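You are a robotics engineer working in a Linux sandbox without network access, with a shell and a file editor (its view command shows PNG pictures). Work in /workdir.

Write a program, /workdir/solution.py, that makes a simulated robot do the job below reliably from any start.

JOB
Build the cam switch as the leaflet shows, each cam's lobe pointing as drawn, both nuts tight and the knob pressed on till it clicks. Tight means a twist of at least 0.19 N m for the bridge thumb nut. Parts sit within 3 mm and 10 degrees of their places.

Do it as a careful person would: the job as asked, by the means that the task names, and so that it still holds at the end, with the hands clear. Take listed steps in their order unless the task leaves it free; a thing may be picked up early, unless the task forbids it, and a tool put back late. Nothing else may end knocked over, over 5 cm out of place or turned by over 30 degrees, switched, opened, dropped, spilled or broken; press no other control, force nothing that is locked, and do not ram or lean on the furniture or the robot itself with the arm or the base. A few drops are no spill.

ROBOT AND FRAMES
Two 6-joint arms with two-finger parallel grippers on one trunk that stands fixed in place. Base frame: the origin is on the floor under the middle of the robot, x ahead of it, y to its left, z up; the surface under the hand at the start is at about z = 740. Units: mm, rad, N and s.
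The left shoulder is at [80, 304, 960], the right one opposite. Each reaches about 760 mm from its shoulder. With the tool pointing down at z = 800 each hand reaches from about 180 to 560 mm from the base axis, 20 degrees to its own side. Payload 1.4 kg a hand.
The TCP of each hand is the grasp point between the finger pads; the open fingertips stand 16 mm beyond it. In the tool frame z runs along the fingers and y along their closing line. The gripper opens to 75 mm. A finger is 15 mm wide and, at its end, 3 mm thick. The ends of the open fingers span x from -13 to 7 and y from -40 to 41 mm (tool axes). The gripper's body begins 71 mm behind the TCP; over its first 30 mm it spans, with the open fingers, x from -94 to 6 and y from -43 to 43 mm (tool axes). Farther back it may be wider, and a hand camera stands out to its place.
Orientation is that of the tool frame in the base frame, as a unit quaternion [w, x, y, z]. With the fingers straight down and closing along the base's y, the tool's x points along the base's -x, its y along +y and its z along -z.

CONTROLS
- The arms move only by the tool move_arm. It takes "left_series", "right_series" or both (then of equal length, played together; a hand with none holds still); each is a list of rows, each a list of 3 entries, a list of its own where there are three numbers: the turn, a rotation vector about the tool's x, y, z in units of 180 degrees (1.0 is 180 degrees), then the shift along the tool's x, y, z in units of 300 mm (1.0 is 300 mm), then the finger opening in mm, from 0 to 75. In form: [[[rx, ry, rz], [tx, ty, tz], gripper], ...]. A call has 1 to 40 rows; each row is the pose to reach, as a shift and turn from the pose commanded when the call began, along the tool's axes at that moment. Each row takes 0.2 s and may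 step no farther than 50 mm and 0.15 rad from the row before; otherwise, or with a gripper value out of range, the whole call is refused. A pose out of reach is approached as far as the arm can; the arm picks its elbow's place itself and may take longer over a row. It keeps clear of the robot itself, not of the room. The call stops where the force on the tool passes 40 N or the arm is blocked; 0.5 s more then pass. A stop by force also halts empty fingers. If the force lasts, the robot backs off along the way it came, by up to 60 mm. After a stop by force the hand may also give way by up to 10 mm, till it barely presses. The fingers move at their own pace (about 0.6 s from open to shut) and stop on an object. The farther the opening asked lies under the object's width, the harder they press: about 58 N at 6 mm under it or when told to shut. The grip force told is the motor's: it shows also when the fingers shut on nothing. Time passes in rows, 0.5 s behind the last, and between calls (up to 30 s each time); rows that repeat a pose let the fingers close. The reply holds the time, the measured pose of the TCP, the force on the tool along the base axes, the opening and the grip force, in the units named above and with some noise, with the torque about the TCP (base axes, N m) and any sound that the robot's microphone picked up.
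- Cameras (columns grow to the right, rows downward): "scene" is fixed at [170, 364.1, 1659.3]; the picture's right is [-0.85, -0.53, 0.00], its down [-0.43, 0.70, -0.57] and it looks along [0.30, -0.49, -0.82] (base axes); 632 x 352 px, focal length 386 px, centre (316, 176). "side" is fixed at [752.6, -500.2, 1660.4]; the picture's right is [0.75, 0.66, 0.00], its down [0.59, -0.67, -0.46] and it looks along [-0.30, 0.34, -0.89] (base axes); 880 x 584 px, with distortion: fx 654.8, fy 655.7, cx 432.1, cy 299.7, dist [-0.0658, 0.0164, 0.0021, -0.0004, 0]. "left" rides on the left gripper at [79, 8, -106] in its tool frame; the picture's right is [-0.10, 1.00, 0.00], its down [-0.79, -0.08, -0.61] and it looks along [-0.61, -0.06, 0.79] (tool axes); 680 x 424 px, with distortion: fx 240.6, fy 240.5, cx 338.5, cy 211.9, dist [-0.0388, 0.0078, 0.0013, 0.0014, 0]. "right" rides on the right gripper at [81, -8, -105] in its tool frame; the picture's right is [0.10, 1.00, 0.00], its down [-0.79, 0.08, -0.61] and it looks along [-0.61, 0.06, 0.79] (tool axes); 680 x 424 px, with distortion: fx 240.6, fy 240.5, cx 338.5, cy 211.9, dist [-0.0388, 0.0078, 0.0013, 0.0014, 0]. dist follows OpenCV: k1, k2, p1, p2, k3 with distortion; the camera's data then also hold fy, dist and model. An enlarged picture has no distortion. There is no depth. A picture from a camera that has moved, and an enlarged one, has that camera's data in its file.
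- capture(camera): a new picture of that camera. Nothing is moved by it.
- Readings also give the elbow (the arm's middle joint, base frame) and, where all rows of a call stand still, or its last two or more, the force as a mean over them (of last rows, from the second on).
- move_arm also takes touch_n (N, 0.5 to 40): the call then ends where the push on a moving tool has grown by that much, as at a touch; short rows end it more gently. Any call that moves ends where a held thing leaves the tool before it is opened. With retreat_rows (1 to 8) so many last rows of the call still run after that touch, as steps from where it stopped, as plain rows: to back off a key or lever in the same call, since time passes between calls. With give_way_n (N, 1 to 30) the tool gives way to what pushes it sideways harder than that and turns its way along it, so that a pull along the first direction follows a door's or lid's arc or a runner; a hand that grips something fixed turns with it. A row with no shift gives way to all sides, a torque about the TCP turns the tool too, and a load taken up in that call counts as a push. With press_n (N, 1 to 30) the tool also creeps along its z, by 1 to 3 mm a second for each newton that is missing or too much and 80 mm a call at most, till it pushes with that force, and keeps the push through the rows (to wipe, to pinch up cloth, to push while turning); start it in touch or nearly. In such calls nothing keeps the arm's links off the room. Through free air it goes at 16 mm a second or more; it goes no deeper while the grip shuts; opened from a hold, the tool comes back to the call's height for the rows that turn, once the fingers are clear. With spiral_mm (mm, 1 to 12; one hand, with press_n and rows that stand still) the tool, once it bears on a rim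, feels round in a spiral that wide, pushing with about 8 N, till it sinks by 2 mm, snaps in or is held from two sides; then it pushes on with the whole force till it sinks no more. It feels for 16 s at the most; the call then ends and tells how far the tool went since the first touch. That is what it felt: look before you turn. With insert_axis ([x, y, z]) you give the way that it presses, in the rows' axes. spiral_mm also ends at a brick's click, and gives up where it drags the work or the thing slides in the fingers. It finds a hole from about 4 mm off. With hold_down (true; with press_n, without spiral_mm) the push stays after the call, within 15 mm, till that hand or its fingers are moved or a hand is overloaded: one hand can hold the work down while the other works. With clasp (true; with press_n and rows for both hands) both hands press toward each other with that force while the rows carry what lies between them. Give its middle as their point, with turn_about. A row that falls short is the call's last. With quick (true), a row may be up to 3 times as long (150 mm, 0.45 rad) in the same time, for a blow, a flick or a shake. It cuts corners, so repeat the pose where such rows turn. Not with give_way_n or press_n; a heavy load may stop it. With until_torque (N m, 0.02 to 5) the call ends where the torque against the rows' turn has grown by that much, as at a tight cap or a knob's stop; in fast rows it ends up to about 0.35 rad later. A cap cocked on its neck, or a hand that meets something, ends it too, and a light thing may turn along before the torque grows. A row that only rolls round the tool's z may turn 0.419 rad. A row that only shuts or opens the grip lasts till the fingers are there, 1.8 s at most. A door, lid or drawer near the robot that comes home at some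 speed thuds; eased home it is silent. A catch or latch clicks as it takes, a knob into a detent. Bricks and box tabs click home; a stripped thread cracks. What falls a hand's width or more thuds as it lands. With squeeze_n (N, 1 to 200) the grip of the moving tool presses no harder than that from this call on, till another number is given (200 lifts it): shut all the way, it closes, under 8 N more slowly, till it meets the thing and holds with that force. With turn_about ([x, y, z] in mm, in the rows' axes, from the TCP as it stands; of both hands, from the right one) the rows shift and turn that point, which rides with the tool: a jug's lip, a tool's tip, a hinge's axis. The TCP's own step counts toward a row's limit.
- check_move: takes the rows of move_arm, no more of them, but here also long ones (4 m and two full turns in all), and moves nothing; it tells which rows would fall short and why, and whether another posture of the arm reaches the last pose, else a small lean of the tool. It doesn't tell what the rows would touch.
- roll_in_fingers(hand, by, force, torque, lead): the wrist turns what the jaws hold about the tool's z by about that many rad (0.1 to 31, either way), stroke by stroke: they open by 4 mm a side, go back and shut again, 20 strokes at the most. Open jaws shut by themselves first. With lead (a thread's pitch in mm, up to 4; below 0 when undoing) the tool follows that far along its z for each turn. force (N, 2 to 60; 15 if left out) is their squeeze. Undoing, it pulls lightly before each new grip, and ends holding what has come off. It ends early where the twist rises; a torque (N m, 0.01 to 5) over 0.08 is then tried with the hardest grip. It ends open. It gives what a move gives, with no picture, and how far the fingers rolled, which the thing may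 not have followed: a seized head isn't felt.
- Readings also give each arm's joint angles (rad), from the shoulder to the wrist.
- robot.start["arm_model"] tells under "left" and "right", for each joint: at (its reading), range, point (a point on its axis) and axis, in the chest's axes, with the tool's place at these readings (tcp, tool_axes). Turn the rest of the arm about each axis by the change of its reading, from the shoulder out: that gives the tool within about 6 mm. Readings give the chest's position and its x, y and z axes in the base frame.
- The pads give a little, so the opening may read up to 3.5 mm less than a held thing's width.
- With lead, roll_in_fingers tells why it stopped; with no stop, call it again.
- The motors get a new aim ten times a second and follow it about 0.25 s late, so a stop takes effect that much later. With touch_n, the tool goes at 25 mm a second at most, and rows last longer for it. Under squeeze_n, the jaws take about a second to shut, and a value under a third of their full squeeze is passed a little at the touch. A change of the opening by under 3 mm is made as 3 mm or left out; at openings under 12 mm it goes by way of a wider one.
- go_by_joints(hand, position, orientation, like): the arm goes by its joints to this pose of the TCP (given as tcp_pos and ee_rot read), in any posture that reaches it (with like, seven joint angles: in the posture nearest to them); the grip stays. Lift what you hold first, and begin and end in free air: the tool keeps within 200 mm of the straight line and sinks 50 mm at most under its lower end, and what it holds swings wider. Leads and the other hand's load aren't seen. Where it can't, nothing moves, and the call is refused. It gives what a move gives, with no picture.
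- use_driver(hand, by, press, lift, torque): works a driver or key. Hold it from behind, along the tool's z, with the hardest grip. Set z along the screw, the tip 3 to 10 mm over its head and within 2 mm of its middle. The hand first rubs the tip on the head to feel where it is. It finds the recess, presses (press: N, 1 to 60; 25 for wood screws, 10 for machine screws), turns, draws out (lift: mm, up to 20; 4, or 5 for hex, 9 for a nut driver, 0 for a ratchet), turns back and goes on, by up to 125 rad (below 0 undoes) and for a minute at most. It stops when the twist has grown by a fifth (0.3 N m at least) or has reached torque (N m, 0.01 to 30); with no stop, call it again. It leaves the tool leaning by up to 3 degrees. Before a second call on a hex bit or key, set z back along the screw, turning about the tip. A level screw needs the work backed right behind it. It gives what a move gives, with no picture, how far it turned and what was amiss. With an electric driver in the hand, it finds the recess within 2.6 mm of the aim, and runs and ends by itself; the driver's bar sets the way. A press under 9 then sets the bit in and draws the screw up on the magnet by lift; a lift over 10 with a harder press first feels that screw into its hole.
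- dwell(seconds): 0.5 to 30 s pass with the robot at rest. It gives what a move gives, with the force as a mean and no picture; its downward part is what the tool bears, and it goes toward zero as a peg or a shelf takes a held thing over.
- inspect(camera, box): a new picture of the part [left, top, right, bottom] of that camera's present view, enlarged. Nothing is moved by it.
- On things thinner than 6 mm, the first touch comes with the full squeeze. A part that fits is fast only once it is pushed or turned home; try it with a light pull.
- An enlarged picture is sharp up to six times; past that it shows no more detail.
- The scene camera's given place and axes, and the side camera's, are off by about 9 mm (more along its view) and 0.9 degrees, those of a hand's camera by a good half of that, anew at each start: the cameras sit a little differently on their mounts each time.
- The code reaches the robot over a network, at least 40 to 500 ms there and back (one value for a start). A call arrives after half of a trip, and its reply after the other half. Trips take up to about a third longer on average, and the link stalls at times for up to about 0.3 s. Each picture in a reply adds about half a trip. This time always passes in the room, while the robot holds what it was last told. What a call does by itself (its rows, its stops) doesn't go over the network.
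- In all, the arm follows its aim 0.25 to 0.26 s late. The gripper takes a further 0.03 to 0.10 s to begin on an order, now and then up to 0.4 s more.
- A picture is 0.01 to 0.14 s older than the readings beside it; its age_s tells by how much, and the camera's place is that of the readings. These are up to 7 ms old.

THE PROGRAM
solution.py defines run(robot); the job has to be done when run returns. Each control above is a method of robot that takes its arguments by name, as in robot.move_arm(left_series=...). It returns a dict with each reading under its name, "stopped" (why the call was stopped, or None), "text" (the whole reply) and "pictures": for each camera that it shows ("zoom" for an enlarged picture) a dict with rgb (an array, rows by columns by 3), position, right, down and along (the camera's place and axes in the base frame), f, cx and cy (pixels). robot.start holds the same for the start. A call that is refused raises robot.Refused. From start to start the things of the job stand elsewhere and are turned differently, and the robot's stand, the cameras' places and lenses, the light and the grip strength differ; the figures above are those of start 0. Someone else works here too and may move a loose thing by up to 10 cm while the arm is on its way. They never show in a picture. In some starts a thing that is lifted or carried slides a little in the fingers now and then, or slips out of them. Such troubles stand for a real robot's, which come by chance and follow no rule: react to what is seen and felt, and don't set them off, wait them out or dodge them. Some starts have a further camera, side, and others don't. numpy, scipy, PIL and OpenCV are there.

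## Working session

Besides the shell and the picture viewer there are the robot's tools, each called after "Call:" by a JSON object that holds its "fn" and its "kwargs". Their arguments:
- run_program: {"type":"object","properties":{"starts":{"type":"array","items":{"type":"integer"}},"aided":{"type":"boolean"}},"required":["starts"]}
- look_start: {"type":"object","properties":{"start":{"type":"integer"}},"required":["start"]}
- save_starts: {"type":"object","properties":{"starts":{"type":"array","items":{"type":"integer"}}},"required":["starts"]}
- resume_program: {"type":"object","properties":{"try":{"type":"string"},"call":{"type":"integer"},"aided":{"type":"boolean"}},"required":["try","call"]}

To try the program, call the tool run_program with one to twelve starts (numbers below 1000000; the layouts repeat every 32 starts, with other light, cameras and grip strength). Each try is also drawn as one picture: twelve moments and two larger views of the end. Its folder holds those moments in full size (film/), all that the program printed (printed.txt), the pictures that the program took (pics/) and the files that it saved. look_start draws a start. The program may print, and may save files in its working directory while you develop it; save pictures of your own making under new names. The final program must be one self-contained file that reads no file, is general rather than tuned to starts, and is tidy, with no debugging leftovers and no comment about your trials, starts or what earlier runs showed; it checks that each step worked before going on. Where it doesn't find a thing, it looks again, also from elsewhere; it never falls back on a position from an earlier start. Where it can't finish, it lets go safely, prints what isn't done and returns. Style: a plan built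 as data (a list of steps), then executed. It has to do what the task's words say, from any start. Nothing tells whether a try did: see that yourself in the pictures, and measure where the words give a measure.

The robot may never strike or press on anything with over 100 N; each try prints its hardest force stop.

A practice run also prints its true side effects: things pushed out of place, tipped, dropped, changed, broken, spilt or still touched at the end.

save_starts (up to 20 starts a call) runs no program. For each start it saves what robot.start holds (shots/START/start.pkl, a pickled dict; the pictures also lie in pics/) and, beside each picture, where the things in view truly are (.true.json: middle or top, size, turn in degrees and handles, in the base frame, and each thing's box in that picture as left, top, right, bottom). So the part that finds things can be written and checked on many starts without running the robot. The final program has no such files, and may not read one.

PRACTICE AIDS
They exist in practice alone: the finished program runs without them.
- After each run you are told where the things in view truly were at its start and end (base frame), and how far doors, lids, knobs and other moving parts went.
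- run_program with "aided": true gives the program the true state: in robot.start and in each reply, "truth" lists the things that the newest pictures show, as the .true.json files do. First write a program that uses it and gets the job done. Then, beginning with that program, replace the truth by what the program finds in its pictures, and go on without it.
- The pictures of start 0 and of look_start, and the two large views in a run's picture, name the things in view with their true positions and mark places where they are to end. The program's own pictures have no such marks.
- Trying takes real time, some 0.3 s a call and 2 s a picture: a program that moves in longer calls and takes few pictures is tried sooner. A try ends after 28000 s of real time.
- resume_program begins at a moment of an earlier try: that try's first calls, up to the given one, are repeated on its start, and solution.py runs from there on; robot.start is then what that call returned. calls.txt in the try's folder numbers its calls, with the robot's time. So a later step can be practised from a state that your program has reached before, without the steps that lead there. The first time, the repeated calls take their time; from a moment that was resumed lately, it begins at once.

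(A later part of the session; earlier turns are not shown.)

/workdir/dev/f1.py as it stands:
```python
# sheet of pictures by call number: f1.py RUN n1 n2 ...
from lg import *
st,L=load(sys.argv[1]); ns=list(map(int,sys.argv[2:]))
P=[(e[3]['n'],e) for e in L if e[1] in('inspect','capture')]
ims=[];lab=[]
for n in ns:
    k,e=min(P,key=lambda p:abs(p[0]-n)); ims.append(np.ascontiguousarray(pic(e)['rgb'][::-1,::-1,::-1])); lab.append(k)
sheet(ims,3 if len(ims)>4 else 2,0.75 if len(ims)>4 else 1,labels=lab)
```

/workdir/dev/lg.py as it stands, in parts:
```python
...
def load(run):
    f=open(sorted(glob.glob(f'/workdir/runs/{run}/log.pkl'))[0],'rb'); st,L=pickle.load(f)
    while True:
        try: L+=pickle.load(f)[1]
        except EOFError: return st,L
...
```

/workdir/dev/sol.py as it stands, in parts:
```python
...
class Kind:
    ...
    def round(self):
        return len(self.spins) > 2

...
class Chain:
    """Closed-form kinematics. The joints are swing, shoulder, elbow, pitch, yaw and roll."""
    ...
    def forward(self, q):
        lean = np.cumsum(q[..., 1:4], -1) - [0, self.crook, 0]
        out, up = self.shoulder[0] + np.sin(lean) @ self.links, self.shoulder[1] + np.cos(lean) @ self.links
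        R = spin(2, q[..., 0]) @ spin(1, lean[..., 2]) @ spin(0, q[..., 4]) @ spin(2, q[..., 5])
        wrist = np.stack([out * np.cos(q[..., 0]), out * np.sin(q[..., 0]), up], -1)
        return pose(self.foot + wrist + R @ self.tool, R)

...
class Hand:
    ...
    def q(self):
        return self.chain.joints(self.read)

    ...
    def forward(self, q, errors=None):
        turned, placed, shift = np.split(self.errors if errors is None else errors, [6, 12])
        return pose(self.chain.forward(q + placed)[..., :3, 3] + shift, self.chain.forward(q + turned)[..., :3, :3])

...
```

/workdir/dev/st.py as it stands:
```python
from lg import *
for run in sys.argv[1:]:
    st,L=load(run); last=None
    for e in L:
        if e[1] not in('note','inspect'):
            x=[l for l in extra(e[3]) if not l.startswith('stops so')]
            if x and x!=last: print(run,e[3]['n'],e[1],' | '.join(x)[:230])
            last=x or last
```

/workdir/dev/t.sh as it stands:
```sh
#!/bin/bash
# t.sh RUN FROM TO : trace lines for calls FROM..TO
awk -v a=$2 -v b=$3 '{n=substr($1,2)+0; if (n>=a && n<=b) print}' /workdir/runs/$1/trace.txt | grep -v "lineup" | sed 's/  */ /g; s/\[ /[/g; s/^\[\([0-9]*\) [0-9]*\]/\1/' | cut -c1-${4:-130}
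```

```bash
cd /workdir/dev; cat > h7.py <<'E'
from lg import *
st,L=load(sys.argv[1]); a,b=map(int,sys.argv[2:4])
for e in L:
    if e[1]=='note' and 'send' in e[2] and a<=e[3]['n']<=b:
        d=e[2]; A=np.degrees(d['aims']-d['q0'])
        print(e[3]['n'],len(A),'first' if len(A)<3 else 'lead',A[0] if len(A)<3 else A[-2]-A[-1],'want',A[-1],'got',np.degrees(d['q1']-d['q0']))
    if e[1]=='note' and 'state' in e[2] and a<=e[3]['n']<=b: S=e[2]['state']
for h in S['hands']: print(h['side'],np.degrees(h['friction']),np.degrees(h['thresholds']))
print(np.degrees(d['q0']))
E
python3 h7.py 031_start43 1920 1952
```

```text
1920 2 first [ 0.    0.    0.   -2.06  0.    0.  ] want [ 0.    0.    0.   -0.53  0.    0.  ] got [ 0.01 -0.05  0.53 -0.7   0.07 -0.01]
1923 8 lead [ 0.    2.19 -1.67  0.97 -0.81  0.  ] want [-0.13  0.88 -3.86  3.14 -0.46 -0.06] got [-0.13  0.39 -2.36  2.56 -0.35 -0.13]
1926 2 first [ 0.    0.    0.   -2.28  1.81  0.  ] want [ 0.    0.    0.   -0.71  0.15  0.  ] got [ 0.05 -0.19  1.6  -0.92  0.14  0.07]
1927 2 first [ 0.    0.    0.   -3.07  1.82  0.  ] want [ 0.    0.    0.   -1.19  0.15  0.  ] got [ 0.07 -0.37  1.32 -1.5   0.19 -0.01]
1928 2 first [ 0.    0.    0.   -2.21  1.79  0.  ] want [ 0.    0.    0.   -0.85  0.15  0.  ] got [ 0.03 -0.5   1.01 -0.88  0.01 -0.01]
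1931 8 lead [ 0.    2.19 -1.67  0.97 -0.81  0.  ] want [-0.11  1.64 -5.54  3.94 -0.46 -0.11] got [-0.08  0.83 -3.53  3.29 -0.4  -0.13]
1934 2 first [ 0.    0.    0.   -2.49  2.05  0.  ] want [ 0.    0.    0.   -1.    0.22  0.  ] got [-0.06 -0.2   0.96 -1.    0.19  0.06]
1935 2 first [ 0.    0.    0.   -2.16 -1.67  0.  ] want [ 0.    0.    0.   -0.84 -0.13  0.  ] got [ 0.05  0.04  0.65 -0.83 -0.08 -0.06]
1936 2 first [ 0.    0.    0.   -1.65  0.    0.  ] want [ 0.    0.    0.   -0.58  0.    0.  ] got [-0.05 -0.04  0.77 -0.63 -0.05 -0.04]
1939 8 lead [ 0.    2.19 -1.67  0.97 -0.81  0.  ] want [-0.11  1.12 -4.66  3.37 -0.22 -0.06] got [ 0.01  0.31 -2.41  2.61 -0.16  0.01]
1942 2 first [ 0.    0.    0.   -2.61  2.18  0.  ] want [ 0.    0.    0.   -1.08  0.27  0.  ] got [ 0.09 -0.32  2.15 -1.74  0.36  0.07]
1943 2 first [ 0.    0.    0.   -2.84  1.89  0.  ] want [ 0.    0.    0.   -1.22  0.16  0.  ] got [-0.01 -0.3   0.89 -1.17  0.06 -0.05]
1944 2 first [ 0.    0.    0.   -2.13  0.    0.  ] want [ 0.    0.    0.   -0.84  0.    0.  ] got [-0.06 -0.21  0.42 -0.38 -0.09 -0.07]
1947 8 lead [ 0.    2.19 -1.67  0.97 -0.81  0.  ] want [-0.09  1.53 -5.43  3.89 -0.39 -0.08] got [-0.03  0.57 -2.98  2.84 -0.21  0.01]
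1950 2 first [ 0.    0.    0.   -2.74  0.    0.  ] want [ 0.    0.    0.   -1.06  0.    0.  ] got [-0.04 -0.09  0.71 -1.09  0.02  0.08]
1951 2 first [ 0.    0.    0.   -1.77  0.    0.  ] want [ 0.    0.    0.   -0.59  0.    0.  ] got [ 0.01 -0.06  1.07 -0.65  0.01  0.03]
1952 2 first [ 0.   0.   0.  -2.3  0.   0. ] want [ 0.    0.    0.   -0.88  0.    0.  ] got [ 0.04  0.01  0.46 -0.47  0.01  0.04]
left [[-0.25  0.09 -0.45 -0.28 -0.01  0.11]
 [-0.25 -0.12  0.26  0.14  0.08  0.21]] [[0.4  0.4  0.4  0.74 1.53 0.93]
 [0.4  0.4  0.4  1.52 1.18 0.75]]
right [[ 0.3   0.52 -0.52  0.02  0.1  -0.  ]
 [ 0.25  0.52 -0.52  0.52  0.14  0.05]] [[0.4  0.4  0.4  1.11 1.63 0.81]
 [0.4  0.4  0.4  0.63 1.44 1.29]]
[29.52 50.65 60.76 51.36  4.77  6.38]
```

```bash
cd /workdir/dev; cat > h8.py <<'E'
from lg import *
D={}
for f in sorted(glob.glob('../runs/031*/log.pkl')+glob.glob('../runs/029*/log.pkl')):
    run=f.split('/')[2]; st,L=load(run)
    for e in L:
        if e[1]=='note' and 'send' in e[2] and e[2]['ok']:
            d=e[2]; D.setdefault((run[4:],d['send']),[]).append((e[3]['n'],d['q0'],d['aims'],d['q1'],d['tool'][:3,3]))
pickle.dump((D,Chain(st,'left')),open('sends.pkl','wb'))
E
python3 h8.py; cat > h9.py <<'E'
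from lg import *
D,ch=pickle.load(open('sends.pkl','rb'))
def levers(q):
    lean=np.cumsum(q[1:4])-[0,ch.crook,0]; s=np.sin(lean)
    return ch.links[0]*s[0]+ch.links[1]*s[1], ch.links[1]*s[1]+100*s[2], s[2]
for key,S in D.items():
    out=[]
    for j in (1,2,3):
        for sg in (1,-1):
            v=[np.degrees(A[-2][j]-q1[j]) for n,q0,A,q1,p in S if len(A)>4 and (A[-2]-A[-1])[j]*sg>0 and p[2]>850 and abs(A[-1][j]-q0[j])>0.03]
            out.append(f'{np.median(v):5.1f}±{np.std(v):.1f}' if len(v)>2 else '    -    ')
    P=[np.degrees(q1-q0)[1:3] for n,q0,A,q1,p in S if len(A)==2 and np.abs(A[0]-q0)[3:].max()>.005]
    print(key[0],key[1][0],len(S),*out,'pulse drift',np.mean(P,0) if P else '',np.std(P,0) if P else '')
E
python3 h9.py 2>/dev/null
```

```text
start32 l 54   1.5±0.2  -1.3±0.5   1.0±0.3  -1.3±0.1   0.8±0.1  -1.1±0.3 pulse drift [-0.06  0.09] [0.08 0.15]
start32 r 41   1.3±0.3  -1.2±0.3     -      -1.3±0.2   0.9±0.2  -0.9±0.2 pulse drift [ 0.02 -0.03] [0.04 0.02]
start33 l 226   1.4±0.3  -2.1±0.5   0.9±0.3  -2.0±0.5   2.2±0.8  -1.1±0.2 pulse drift [ 0.03 -0.02] [0.07 0.11]
start33 r 13   1.1±0.4  -1.4±0.6   0.9±0.2  -1.5±0.8   0.5±0.4  -0.7±0.4 pulse drift  
start34 l 182   1.4±0.3  -1.5±0.3   0.7±0.4  -1.4±0.2   0.8±0.1  -0.7±0.3 pulse drift [-0.04  0.08] [0.11 0.2 ]
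start34 r 11   1.8±0.4     -       0.9±0.1  -1.8±0.3     -      -0.7±0.2 pulse drift  
start35 l 374   1.6±0.2  -1.7±0.4   0.8±0.3  -1.3±0.3   0.7±0.2  -0.7±0.3 pulse drift [0.01 0.02] [0.12 0.23]
start35 r 45   1.1±0.3  -1.2±0.3   0.9±0.3  -1.0±0.2   1.0±0.4  -1.1±0.2 pulse drift [ 0.04 -0.14] [0. 0.]
start36 l 519   1.5±0.4  -1.6±0.4   0.7±0.6  -1.6±0.4   1.0±0.4  -0.9±0.3 pulse drift [0.   0.07] [0.1  0.24]
start36 r 65   1.2±0.4  -1.7±0.5   0.7±0.3  -0.9±0.5   0.6±0.2  -0.6±0.3 pulse drift [0.01 0.04] [0.13 0.32]
start37 l 526   1.5±0.6  -1.7±0.5   0.7±0.5  -0.8±0.7   1.0±0.9  -1.1±0.3 pulse drift [ 0.02 -0.02] [0.11 0.19]
start37 r 396   1.4±0.4  -1.6±0.7   1.0±0.1  -1.3±0.5   0.7±0.3  -0.9±0.4 pulse drift [0.   0.01] [0.05 0.11]
start38 l 317   1.4±0.4  -1.4±0.4   0.7±0.2  -1.0±0.2   0.9±0.2  -1.0±0.3 pulse drift [-0.08  0.14] [0.12 0.23]
start38 r 27   1.5±0.3  -1.3±0.2   0.9±0.3  -1.1±0.5   0.9±0.4  -0.8±0.2 pulse drift [ 0.12 -0.24] [0. 0.]
start39 l 400   1.4±0.3  -1.5±0.4   0.9±0.3  -1.0±0.4   0.8±0.3  -1.0±0.2 pulse drift [-0.02  0.02] [0.08 0.15]
start39 r 13   1.4±0.1  -1.2±0.5   0.8±0.1  -0.9±0.3   1.0±0.1  -1.1±0.2 pulse drift  
start40 l 364   1.2±0.4  -1.6±0.4   1.3±0.3  -0.8±0.5   0.7±0.4  -1.2±0.3 pulse drift [ 0.05 -0.11] [0.1  0.19]
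start40 r 161   1.5±0.4  -1.3±0.3   0.7±0.4  -1.4±0.5   1.0±0.3  -0.9±0.3 pulse drift [-0.01  0.04] [0.07 0.17]
start41 l 373   1.4±0.4  -1.6±0.6   0.8±0.6  -0.9±0.7   0.7±0.5  -0.9±0.3 pulse drift [ 0.04 -0.02] [0.09 0.24]
start41 r 207   1.4±0.3  -1.7±0.5   0.8±0.2  -1.2±0.5   1.0±0.3  -1.0±0.3 pulse drift [-0.03  0.03] [0.09 0.19]
start42 l 528   1.7±0.7  -1.6±0.4   0.5±0.5  -0.8±0.7   0.9±0.7  -0.7±0.3 pulse drift [ 0.06 -0.07] [0.1  0.24]
start42 r 71   1.1±0.2  -1.1±0.5   0.8±0.3  -1.1±0.3   0.6±0.1  -1.0±0.2 pulse drift [-0.09  0.16] [0.02 0.04]
start43 l 406   1.1±0.4  -1.1±0.4   0.7±0.3  -1.0±0.4   0.8±0.3  -0.9±0.3 pulse drift [-0.04  0.07] [0.11 0.25]
start43 r 1283   1.9±1.0  -1.3±0.5   1.1±0.8  -3.0±1.2   1.4±0.6  -1.2±0.4 pulse drift [-0.14  0.75] [0.16 0.49]
start44 l 295   1.2±0.3  -1.3±0.3   0.7±0.4  -1.3±0.5   0.8±0.3  -0.7±0.3 pulse drift [ 0.06 -0.11] [0.1  0.18]
start44 r 86   0.9±0.2  -1.4±0.2   0.9±0.2  -1.1±0.2   1.0±0.1  -1.0±0.2 pulse drift  
start45 l 325   1.2±0.3  -1.2±0.3   0.6±0.4  -1.5±0.5   1.1±0.3  -0.6±0.4 pulse drift [-0.02  0.09] [0.09 0.23]
start45 r 91   0.9±0.2  -1.3±0.3   0.9±0.3  -1.1±0.4   1.0±0.2  -0.9±0.2 pulse drift  
start46 l 468   1.5±0.8  -1.8±0.4   0.7±0.3  -1.3±0.4   0.7±0.3  -0.8±0.2 pulse drift [-0.02  0.06] [0.14 0.23]
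start46 r 43   1.2±0.2  -1.3±0.6   0.9±0.3  -1.1±0.3   0.6±0.2  -0.6±0.3 pulse drift [-0.05  0.12] [0.03 0.04]
start47 l 283   1.4±0.4  -1.5±0.5   0.8±0.3  -1.3±0.8   1.1±0.4  -0.9±0.3 pulse drift [-0.05  0.15] [0.1  0.23]
start47 r 335   1.6±0.5  -2.0±0.6   0.7±0.4  -1.3±0.5   0.7±0.3  -0.8±0.3 pulse drift [ 0.04 -0.03] [0.12 0.24]
start48 l 494   1.5±0.7  -1.5±0.4   0.7±0.5  -0.8±0.8   0.5±0.4  -0.6±0.3 pulse drift [-0.06  0.14] [0.12 0.26]
start48 r 94   1.1±0.4  -1.3±0.5   0.8±0.2  -1.0±0.3   0.7±0.2  -0.8±0.2 pulse drift [ 0.04 -0.07] [0.06 0.15]
start49 l 333   1.1±0.3  -1.4±0.3   0.7±0.4  -1.2±0.5   0.9±0.3  -0.6±0.3 pulse drift [-0.02  0.09] [0.1  0.22]
start49 r 319   1.0±0.3  -1.4±0.3   0.8±0.3  -1.1±0.4   1.0±0.2  -0.8±0.3 pulse drift [ 0.02 -0.04] [0.07 0.14]
start50 l 208   1.3±0.3  -1.4±0.4   0.8±0.2  -1.1±0.2   0.9±0.1  -0.9±0.3 pulse drift [ 0.04 -0.06] [0.07 0.14]
start50 r 251   1.3±0.4  -1.4±0.5   1.0±0.2  -1.1±0.4   0.8±0.2  -0.9±0.2 pulse drift [-0.01  0.02] [0.07 0.14]
start51 l 409   1.5±0.5  -1.5±0.4   0.6±0.6  -1.0±0.7   1.0±0.4  -0.8±0.3 pulse drift [ 0.08 -0.09] [0.13 0.26]
start51 r 115   1.4±0.3  -1.2±0.4   0.5±0.6  -1.2±0.4   0.8±0.3  -0.7±0.3 pulse drift [-0.02  0.14] [0.13 0.26]
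start52 l 290   1.3±0.3  -1.5±0.3   0.9±0.3  -1.2±0.5   0.9±0.3  -0.9±0.2 pulse drift [ 0.02 -0.03] [0.09 0.2 ]
start52 r 317   1.3±0.3  -1.6±0.3   1.0±0.3  -1.1±0.3   0.8±0.2  -1.0±0.2 pulse drift [-0.01  0.04] [0.11 0.21]
start53 l 170   1.1±0.4  -1.3±0.7   0.9±0.4  -1.2±0.6   0.6±0.4  -0.8±0.4 pulse drift [-0.04  0.07] [0.07 0.15]
start53 r 317   1.6±0.4  -1.4±0.5   1.0±0.5  -0.8±1.1   0.4±0.5  -1.1±0.3 pulse drift [ 0.03 -0.06] [0.22 0.44]
```

```bash
cd /workdir/dev; cat > h10.py <<'E'
from lg import *
D,ch=pickle.load(open('sends.pkl','rb'))
S=D[(sys.argv[1],sys.argv[2])]; a,b=map(int,sys.argv[3:5]); step=int(sys.argv[5])
rows=[(n,np.degrees(A[-1]-q1),(ch.forward(A[-1])-ch.forward(q1))[:3,3],p,np.degrees(q1)) for n,q0,A,q1,p in S if len(A)>4 and a<=n<=b]
for i in range(0,len(rows),step):
    R=rows[i:i+step]; print(R[0][0],np.median([r[1] for r in R],0),np.median([r[2] for r in R],0).round(1),np.median([r[3] for r in R],0).round(),np.median([r[4][:4] for r in R],0).round())
E
python3 h10.py start43 right 0 1700 12; python3 st.py 031_start43 031_start42 031_start51 031_start52 031_start53| cut -c1-250
```

```text
22 [ 0.01 -0.03 -0.06  0.02 -0.01  0.01] [ 0.1 -0.1  0.3] [ 411. -212.  922.] [10. 27. 92. 65.]
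188 [ 0.04  0.08  0.09 -0.02 -0.02  0.11] [-0.2  0.1 -0.7] [ 345. -173.  781.] [  5.  42. 105.  48.]
211 [ 0.03  0.41  0.09 -0.25  0.11 -0.  ] [-0.5 -0.2 -1.4] [514. -49. 807.] [16. 63. 54. 62.]
235 [ 0.07  0.15  0.18 -0.24  0.1   0.04] [-0.1 -0.3 -3.5] [514. -48. 782.] [16. 67. 55. 59.]
342 [ 0.01 -0.05  0.21 -0.15  0.   -0.03] [-0.3  0.   0. ] [511. -51. 797.] [18. 59. 60. 57.]
365 [ 0.04  0.05  0.07 -0.1   0.03  0.06] [ 0.   0.4 -1.2] [ 510. -288.  841.] [ 1. 52. 70. 58.]
463 [ 0.01  0.2   0.03 -0.09  0.06  0.05] [-0.4 -0.  -2.3] [ 509. -190.  823.] [10. 53. 62. 47.]
555 [ 0.    0.09 -0.03  0.01 -0.03  0.1 ] [ 0.2 -0.1 -0.4] [347.  -3. 797.] [31. 48. 92. 44.]
582 [ 0.01  0.09  0.21 -0.16  0.06 -0.01] [-0.4 -0.2 -0.8] [ 346. -284.  974.] [ 4. 10. 92. 75.]
617 [ 0.01 -0.04 -0.01 -0.06  0.01  0.01] [0.2 0.2 0.4] [ 300. -329.  971.] [-5. 14. 92. 74.]
656 [ 0.04 -0.04  0.11 -0.15  0.01  0.05] [-0.2  0.4 -0.1] [ 300. -285.  972.] [ 4.  6. 93. 74.]
693 [ 0.03 -0.06  0.05 -0.14 -0.04  0.01] [0.2 0.5 0.1] [ 298. -330.  970.] [-5. 15. 91. 74.]
731 [ 0.07 -0.07 -0.08 -0.07  0.04  0.02] [0.6 0.7 0.2] [ 300. -285.  972.] [ 4.  6. 93. 74.]
768 [ 0.01 -0.05  0.13 -0.31 -0.09  0.  ] [ 1.1  0.7 -0.7] [ 299. -331.  972.] [-5. 14. 91. 74.]
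806 [ 0.07  0.13 -0.09 -0.11  0.09  0.05] [ 0.8  0.4 -0.2] [ 300. -285.  971.] [ 4.  6. 93. 74.]
844 [ 0.01  0.02  0.09 -0.24 -0.03  0.07] [ 0.5  0.6 -0.1] [ 299. -331.  971.] [-5. 14. 92. 74.]
882 [-0.   -0.01  0.09 -0.29 -0.   -0.05] [ 1.2  0.9 -0.3] [ 300. -284.  973.] [ 4.  6. 93. 74.]
919 [-0.02  0.3  -0.77 -0.09 -0.11 -0.12] [2.1 1.2 0. ] [ 341. -135.  790.] [18. 45. 73. 35.]
960 [ 0.01  0.34 -0.77  0.3  -0.11 -0.01] [2.4 1.6 1.3] [ 335. -179.  804.] [34. 54. 88. 69.]
996 [ 0.02 -0.07 -0.87  0.06 -0.24  0.01] [3.  1.9 5.6] [505. -28. 855.] [20. 58. 53. 67.]
1052 [ 0.04 -0.12 -0.4  -0.09 -0.05  0.07] [2.9 1.5 3.3] [505. -27. 854.] [20. 59. 52. 69.]
1252 [ 0.01  0.04 -0.44 -0.11 -0.01  0.02] [1.3 0.6 1.6] [511. -93. 864.] [27. 50. 60. 58.]
1314 [-0.04  0.28 -0.61  0.41  0.19 -0.05] [ 1.7 -0.3  2.1] [513. -93. 853.] [26. 55. 49. 68.]
1346 [-0.03  0.13 -0.91  0.27  0.25 -0.02] [ 3.1 -0.1  2.8] [514. -93. 850.] [25. 58. 46. 70.]
1372 [ 0.    0.22 -0.84  0.09  0.25 -0.01] [3.5 0.3 2.2] [513. -93. 849.] [25. 59. 46. 70.]
1398 [-0.03  0.46 -1.62  0.5   0.08  0.08] [4.4 1.4 2.9] [512. -94. 847.] [25. 58. 48. 69.]
1426 [ 0.03  0.18 -0.99  0.08  0.04  0.11] [3.6 1.4 3.4] [511. -97. 845.] [24. 54. 54. 63.]
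1458 [ 0.01  0.26 -0.54 -0.09  0.    0.04] [2.5 1.5 2.5] [504. -53. 861.] [30. 50. 60. 53.]
1526 [ 0.02  0.34 -0.99  0.11  0.01  0.03] [2.8 2.  2.8] [505. -54. 861.] [30. 50. 60. 52.]
1595 [ 0.11  0.18 -1.07  0.08  0.03 -0.04] [3.3 2.8 3.8] [505. -54. 860.] [30. 51. 59. 53.]
1685 [ 0.1   0.4  -0.79  0.26 -0.02 -0.08] [3.1 2.8 2.5] [505. -54. 863.] [30. 51. 58. 53.]
031_start42 655 move_arm stopped in row 17 (left hand): the held thing left the tool; the commanded pose is now the measured one
031_start42 966 move_arm heard: snap
031_start51 653 move_arm stopped in row 25 (left hand): the held thing left the tool; the commanded pose is now the measured one
031_start51 874 move_arm heard: snap
031_start52 550 move_arm stopped in row 8 (right hand): the held thing left the tool; the commanded pose is now the measured one
031_start52 877 move_arm stopped in row 24 (right hand): the held thing left the tool; the commanded pose is now the measured one
031_start53 137 move_arm stopped in row 4 (left hand): the force on the tool passed its limit at 40 N (the readings are from after the stop); the commanded pose is now the measured one
031_start53 798 move_arm stopped in row 6 (left hand): the held thing left the tool; the commanded pose is now the measured one
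```

```bash
cd /workdir; dev/t.sh 031_start42 640 675 | grep -v " base \|gap"; echo; dev/t.sh 031_start51 640 668 | grep -v " base \|gap"; echo; dev/t.sh 031_start52 528 590 | grep -v " base \|gap"; echo;  dev/t.sh 031_start52 855 905
```

```text
641 stroke 23.2 0.03
645 stroke 23.2 0.02
649 stroke 23.7 0.15
653 SEAT 13 0.66 [0.11 -0.16 0.53] [-0.41 -0.14 -0.11]
655 TROUBLE the left arm was stopped on its way
658 SEAT 13 0.68 [-0.1 -0.07 1.28] [-0.39 0.63 0. ]
667 stroke 23.2 0.02
671 stroke 23.4 0.01
675 stroke 23.5 0.0

643 stroke 23.3 0.17
647 SEAT 13 0.8 [0.48 -0.55 1.45] [-0.18 -0.92 0.01]
649 stroke 23.3 0.19
653 TROUBLE the left arm was stopped on its way
656 SEAT 13 0.68 [0.04 -0.06 -0.09] [0.18 0.14 -0. ]
665 stroke 24.2 0.16

528 again 0.91 [5.61 0.17 1.2 ] [0.59 -0.4 0.22]
530 again 0.87 [1.42 3.84 -0.42] [0.13 -0.59 0.56]
532 again 0.87 [-0.07 -0.61 -0.04] [-0.01 0.12 -0.1 ]
533 sunk 11.03 [0.12 -0.06 0.72]
534 closed 0.0 39.5
536 TROUBLE the fingers missed the bridge
539 spot bridge [671.32 -313.08 753. ] 0.79 True
539 fetch bridge right [inf 4.23] [658.01 -334.78 738.79] 0.69 41.43 45.7
541 again 0.92 [3.59 2.25 -0.55] [0.53 -0.17 0.23]
543 again 0.86 [0.19 -0.21 0.29] [0.12 -0.01 0.09]
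545 again 0.87 [0.05 0.33 -0.16] [0.14 0.15 -0.13]
546 sunk 7.7 [-0.99 0.16 -0.15]
547 closed 29.0 52.1
549 grip 0.65 29.0 [-0.76 -0.17 0.05] [-0.41 0.1 -0.22]
549 route 12 right inf 0.0 2.63
550 TROUBLE the right arm was stopped on its way
558 spot bridge [541.3 -298.88 753. ] 0.85 True
558 fetch bridge right [inf 2.27] [541.17 -298.57 745.84] 0.76 5.26 45.7
560 again 0.93 [2.96 -0.2 2.87] [0.27 -0.54 0.03]
562 again 0.94 [0.09 0.02 0.03] [-0.16 -0.12 -0.01]
563 sunk 6.65 [-0.03 0.08 0.14]
564 closed 29.3 51.9
566 grip 0.9 29.3 [0.08 -0.03 -0.15] [-0.27 -0.12 -0.07]
566 route 12 right inf 0.0 2.23
568 down [-2.81 -0.16 -0.1 ]
570 fetch bridge right [2.36 0.23] [345. -170. 740.] 0.0 24.0 45.7
572 again 0.93 [-4.29 0.83 -0.2 ] [0.03 -0.13 0.13]
574 again 0.92 [-0.49 0.86 0.22] [-0.07 0.08 0.09]
575 sunk 6.25 [0.63 -0.9 0.63]
576 closed 29.0 52.3
578 grip 0.87 29.0 [-1.06 -0.03 0.18] [-0.19 0.11 0.11]
578 route 12 right 0.15 0.0 2.23
581 grip 0.79 29.0 [0.03 0.13 0.03] [0.71 -0.16 0.03]
584 grip 0.8 29.0 [-0.01 -0.12 -0.11] [-0.92 -0.14 0.01]
587 grip 0.82 29.0 [-0.1 -0. 0.09] [-0.07 0.17 -0.07]
587 entered [0.72 -0.49 -7.92] [-1.66 0.08 0. ]
588 slide [0.33 -1.1 0.3 ] [-0.36 0.02 0.01]

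855 stroke 23.2 0.01
859 base 0.77 [0.22 -0.48 -0.01] [-0.01 0.01 -0.02]
859 SEAT 14 0.73 [-0.19 0.11 2.42] [0.37 -0.86 -0.11]
861 stroke 23.2 0.05
865 stroke 23.2 0.02
869 stroke 23.2 0.03
873 stroke 23.5 0.05
877 TROUBLE the right arm was stopped on its way
880 base 0.7 [-2.6 0.89 -1.18] [-0.12 -0.22 -1.14]
880 SEAT 14 0.75 [0.02 0.11 0.46] [-0.52 0.14 -0. ]
885 base 0.73 [0.69 -0.6 0.44] [-0.03 -0.13 0.07]
889 stroke 23.2 0.04
893 stroke 23.5 0.15
898 tighten [0.31 0.38]
902 base 0.74 [1.37 0.24 0.08] [0.16 -0.26 -0.01]
902 SEAT 14 0.71 [0.37 -0.05 0.36] [-0.13 -0.24 0. ]
904 === step 15 knob
```

```bash
cd /workdir; dev/t.sh 031_start52 904 925; echo; awk '/=== step 13/{f=1} f' runs/031_start52/trace.txt | grep  "spot\|again\|fetch\|TROUBLE\|===\|closed\|route" | sed 's/  */ /g; s/\[ /[/g' | cut -c1-120 | head -42; cd dev; python3 f1.py 031_start52 906 907 909 914
```

```text
904 === step 15 knob
907 spot knob [497.38 -407.09 753. ] 0.83 True
907 fetch knob right [inf 0.06] [508.14 -406.22 738.96] 0.47 17.61 40.4
909 again 0.62 [-0.12 1.02 0.65] [-0.17 -0.09 9. ]
911 again 0.45 [0.24 0.3 0.25] [0.03 -0.13 -0.18]
911 TROUBLE the knob is no longer where it was seen
914 spot knob [498.51 -410.01 753. ] 0.86 True
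914 fetch knob right [inf 0.06] [506.43 -407.05 738.46] 0.74 17.36 40.4
916 again 0.65 [1.47 0.85 1.37] [-0.15 -0.44 -8.4 ]
918 again 0.45 [0.3 1.33 -0.02] [0.05 0.08 8.28]
918 TROUBLE the knob is no longer where it was seen
921 spot knob [498.03 -409.52 753. ] 0.85 True
921 fetch knob right [inf 0.06] [506.49 -406.87 738.27] 0.69 17.43 40.4
923 again 0.65 [1. 0.55 1.48] [-0.28 -0.31 -7.95]
925 again 0.45 [0.5 1.17 0.27] [0.16 -0.2 -0.28]
925 TROUBLE the knob is no longer where it was seen

[592 910] === step 13 thumb nut
[596 921] spot thumb nut [664.52 268.73 753. ] 0.72 True
[596 921] fetch thumb nut left [2.48 inf] [667.22 268.86 739.27] 0.84 35.23 41.0
[598 926] again 0.73 [0.93 1.02 -0.81] [0.36 -0.67 8.12]
[600 929] again 0.74 [0.16 -0.88 -0.02] [-0.18 -0.1 -0.06]
[602 930] again 0.74 [0.44 0.77 0.18] [-0.01 -0.01 -7.11]
[605 936] closed 23.2 52.2
[607 938] route 13 left 2.21 6.0 2.51
[713 1258] === step 14 thumb nut
[716 1262] spot thumb nut [637.11 178.31 753. ] 0.56 True
[716 1262] fetch thumb nut left [3.82 inf] [632.97 183.87 743.74] 49.79 34.22 41.0
[718 1268] again 0.61 [-0.31 -0.7 1.1 ] [-0.29 -0.83 0.44]
[720 1271] again 0.48 [-2.25 -1.05 -0.29] [0.31 1.38 -0.58]
[720 1271] TROUBLE the thumb nut is no longer where it was seen
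[723 1276] spot thumb nut [638. 178.87 753. ] 0.56 True
[723 1276] fetch thumb nut left [3.75 inf] [632.64 184.33 744.84] 49.16 29.43 41.0
[725 1282] again 0.6 [-0.25 -2.87 0.01] [-0.29 -0.02 -1.5 ]
[727 1285] again 0.5 [-0.26 1.29 -0.07] [-7.78 -0.13 -6.14]
[727 1285] TROUBLE the thumb nut is no longer where it was seen
[730 1290] spot thumb nut [638. 178.33 753. ] 0.65 True
[730 1290] fetch thumb nut left [3.56 inf] [633.59 183.88 744.55] 43.59 30.46 41.0
[732 1296] again 0.61 [-1.28 -0.87 1.73] [-0.18 -1.43 1.13]
[734 1299] again 0.46 [0.45 -0.15 -1.88] [125.58 0.44 122.51]
[734 1299] TROUBLE the thumb nut is no longer where it was seen
[737 1304] spot thumb nut [637.17 178.02 753. ] 0.55 True
[737 1304] fetch thumb nut left [3.85 inf] [633.47 183.88 743.81] 49.68 34.94 41.0
[739 1310] again 0.6 [-0.22 -2.31 0.38] [2.56 -1.13 1.61]
[741 1313] again 0.48 [-0.36 0.64 0.55] [-4.19 0.49 -3.29]
[741 1313] TROUBLE the thumb nut is no longer where it was seen
[746 1321] spot thumb nut [635.7 176.12 753. ] 0.58 True
[746 1321] fetch thumb nut left [3.76 inf] [633.04 181.2 741.69] 48.07 30.42 41.0
[748 1327] again 0.58 [0.88 0.46 2.59] [5.96 1.03 4.96]
[750 1331] again 0.48 [-1.37 0.98 0.48] [-0.17 -0.15 -0.27]
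[750 1331] TROUBLE the thumb nut is no longer where it was seen
[753 1336] spot thumb nut [639. 177.49 753. ] 0.63 True
[753 1336] fetch thumb nut left [3.69 inf] [633.82 183.25 744.4 ] 44.05 28.08 41.0
[755 1341] again 0.6 [-0.49 -0.42 -0.1 ] [3.12 5.4 1.83]
[757 1345] again 0.53 [0.22 -0.11 -0.04] [-4.68 -0.28 -3.68]
[759 1347] again 0.5 [-0.07 -0.35 0. ] [-6.01 0.04 -5.33]
[763 1356] closed 23.8 52.3
[765 1358] route 14 left inf 6.0 3.64
[769 1370] fetch thumb nut right [3.53 1.64] [345. 7.42 752.55] 90.0 48.0 41.0
```

View /workdir/v/m.png

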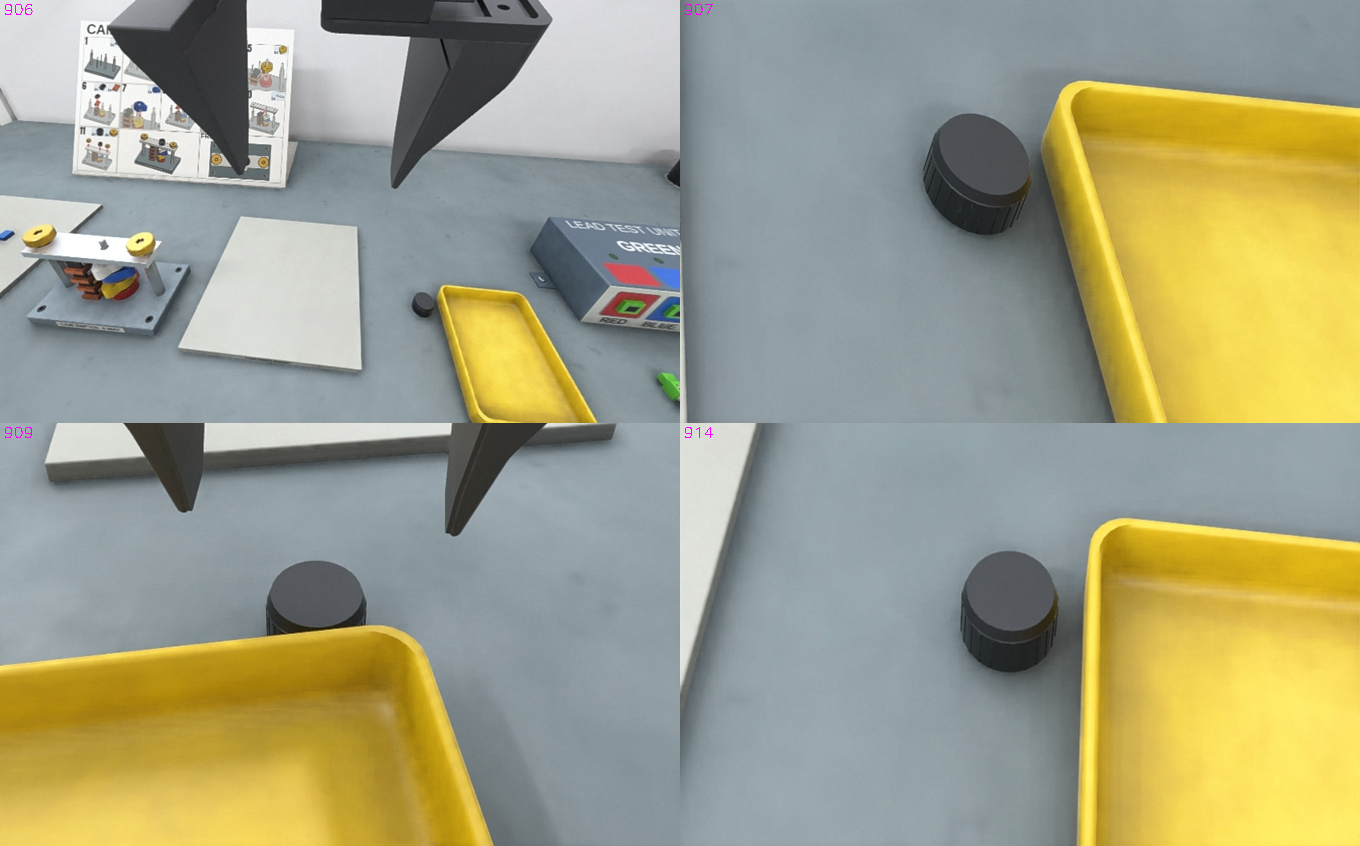

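```bash
cd /workdir; for s in 43 49; do awk '/=== step 12/{f=1} /=== step 13/{f=0} f' runs/031_start$s/trace.txt | grep  "spot\|again\|fetch\|TROUBLE\|===\|closed\|route\|down" | sed 's/  */ /g; s/\[ /[/g' | cut -c1-120 > /tmp/a$s; head -12 /tmp/a$s; echo; done; tail -28 /tmp/a43; awk '/=== step 12/{f=1} /=== step 13/{f=0} f' runs/031_start50/trace.txt | grep -v "lineup\|sunk" | sed 's/  */ /g; s/\[ /[/g' | cut -c1-120 | head -40
```

```text
[584 953] === step 12 bridge
[601 987] spot bridge [642.6 -697.67 753. ] 0.53 False
[602 987] spot bridge [637.41 -186.94 753. ] 0.44 False
[609 1004] TROUBLE no bridge is found within reach
[627 1037] spot bridge [642.41 -717.09 753. ] 0.49 False
[628 1037] spot bridge [636.76 -188.6 753. ] 0.43 False
[635 1055] TROUBLE no bridge is found within reach
[653 1087] spot bridge [642.03 -698.87 753. ] 0.53 False
[660 1102] TROUBLE no bridge is found within reach
[678 1134] spot bridge [642.41 -717.06 753. ] 0.52 False
[685 1149] TROUBLE no bridge is found within reach
[703 1181] spot bridge [642.3 -718.69 753. ] 0.53 False

[679 920] === step 12 bridge
[695 947] spot bridge [636.68 -691.04 753. ] 0.48 False
[696 947] spot bridge [619.84 -164.35 753. ] 0.43 True
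[703 964] TROUBLE no bridge is found within reach
[720 990] spot bridge [635.92 -692.87 753. ] 0.48 False
[721 990] spot bridge [620.1 -172.32 753. ] 0.36 True
[728 1006] TROUBLE no bridge is found within reach
[745 1033] spot bridge [636.43 -691.92 753. ] 0.48 False
[746 1033] spot bridge [618.86 -168. 753. ] 0.42 True
[753 1050] TROUBLE no bridge is found within reach
[770 1077] spot bridge [636.08 -691.5 753. ] 0.48 False
[771 1077] spot bridge [619.47 -170.86 753. ] 0.42 True

[904 1559] spot bridge [641.39 -717.24 753. ] 0.54 False
[911 1573] TROUBLE no bridge is found within reach
[929 1605] spot bridge [635.97 -199.06 753. ] 0.83 True
[929 1605] fetch bridge right [inf 9.04] [636.25 -232.35 740.57] 13.42 45.01 60.0
[931 1613] again 0.85 [9.81 -2.47 0.23] [0.31 -0.2 0.01]
[933 1616] again 0.81 [-0.84 2.41 -1.03] [0.86 0.54 1.78]
[935 1618] again 0.83 [-3.68 0.9 1.41] [0.82 0.1 2.58]
[939 1621] again 0.79 [1.47 -0.29 -0.88] [-0.16 -0.87 1.48]
[942 1627] closed 29.0 59.0
[944 1630] TROUBLE the bridge cannot be made out in the hand
[944 1630] route 12 right inf 0.0 3.51
[946 1638] down [-5.13 -1.93 -4.15]
[948 1641] fetch bridge right [2.72 0.63] [345. 0. 740.] 0.0 24.0 45.7
[950 1647] again 0.93 [-6.59 4.45 8.58] [-0.84 2.8 -34.26]
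[952 1651] again 0.83 [0.04 -1.41 1.21] [0.52 -3.84 0.02]
[955 1654] again 0.73 [-0.41 0.8 -0.35] [-4.3 -7.75 -0.06]
[958 1656] again 0.67 [-0.43 0.32 0.72] [-3.96 -0.21 -0.67]
[959 1658] closed 29.0 59.7
[961 1660] route 12 right inf 0.0 2.74
[963 1667] down [-2.1 -0.95 9.21]
[965 1671] fetch bridge right [3.25 0.63] [345. -170. 740.] 0.0 24.0 45.7
[967 1675] again 0.93 [-4.56 -3.12 7.61] [-0.45 0.37 1.17]
[969 1678] again 0.93 [0.04 0.76 -0.11] [0.15 0.24 0.2 ]
[971 1679] again 0.94 [0.07 -0.85 -0.15] [0.11 -0.21 -0.13]
[973 1683] closed 29.0 59.6
[975 1686] route 12 right 0.65 0.0 2.63
[1045 1763] TROUBLE the bridge does not go over its posts
[1045 1763] route 12 right 0.37 0.0 2.63
[596 907] === step 12 bridge
[599 913] spot bridge [603.22 -283.68 753. ] 0.83 True
[599 913] fetch bridge right [inf 3.33] [602.86 -284.39 745.55] 0.5 29.75 60.0
[601 918] again 0.3 [12. -0.86 6.4 ] [0.01 1.27 -178.41]
[601 918] TROUBLE the bridge is no longer where it was seen
[604 925] spot bridge [528.49 -258.87 753. ] 0.86 True
[604 925] fetch bridge right [inf 3.31] [527.38 -259.39 746.39] 0.55 29.46 60.0
[606 931] again 0.9 [6.56 0.99 -1.03] [0.51 -0.58 0.41]
[608 933] again 0.91 [0.05 -0.43 -0.18] [-0.09 0.24 -0.18]
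[610 938] closed 28.9 53.6
[612 940] grip 0.3 28.9 [-0.14 -3.14 5.32] [-11.04 -2.21 -23.24]
[612 940] TROUBLE the bridge cannot be made out in the hand
[612 940] route 12 right 0.93 0.0 5.51
[614 950] down [-1.05 -0.08 -0.26]
[616 954] fetch bridge right [5.53 3.4 ] [345. -170. 740.] 0.0 30.0 60.0
[618 957] again 0.89 [2.38 -6.85 0.85] [-0.12 0.28 -32.74]
[620 962] again 0.91 [-0.43 0.35 -1.27] [0.13 -0.14 -0.1 ]
[622 966] closed 28.9 53.9
[624 968] grip 0.87 28.9 [-0.63 0.08 0.29] [0.02 0.15 -0.07]
[624 968] route 12 right inf 0.0 5.4
[626 975] down [-3.51 -0.75 -1.24]
[628 978] fetch bridge right [5.53 3.4 ] [345. -170. 740.] 0.0 30.0 60.0
[630 982] again 0.91 [-4.64 0.97 0.65] [-0.4 0.49 0.39]
[632 985] again 0.92 [0.1 0.8 -0.42] [0.13 -0.11 0.07]
[634 986] again 0.92 [0.17 -0.34 -0.03] [0.02 -0.02 -0.04]
[636 991] closed 29.4 53.5
[638 993] grip 0.31 29.4 [-3.31 12.53 1.54] [-2.98 0.13 -24.08]
[638 993] TROUBLE the bridge cannot be made out in the hand
[638 993] route 12 right 0.77 0.0 5.49
[640 999] down [-0.04 0.13 -0.31]
[642 1002] fetch bridge right [5.53 3.4 ] [345. -170. 740.] 0.0 30.0 60.0
[644 1005] again 0.88 [4.04 -10.13 0.84] [-0.3 0.62 -33.47]
[646 1010] again 0.91 [-0.27 0.82 -1.2 ] [0.23 -0.61 0.08]
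[648 1014] closed 28.9 54.3
[650 1017] grip 0.87 28.9 [0.15 0.18 0.37] [0.18 0.01 -0.3 ]
[650 1017] route 12 right inf 0.0 5.4
[652 1023] down [-3.58 -1.22 -0.98]
[654 1027] fetch bridge right [5.53 3.4 ] [345. -170. 740.] 0.0 30.0 60.0
[656 1031] again 0.91 [-4.67 0.99 0.53] [-0.41 0.42 0.41]
[658 1034] again 0.91 [0.17 0.05 -0.31] [0.11 -0.03 -0.05]
```

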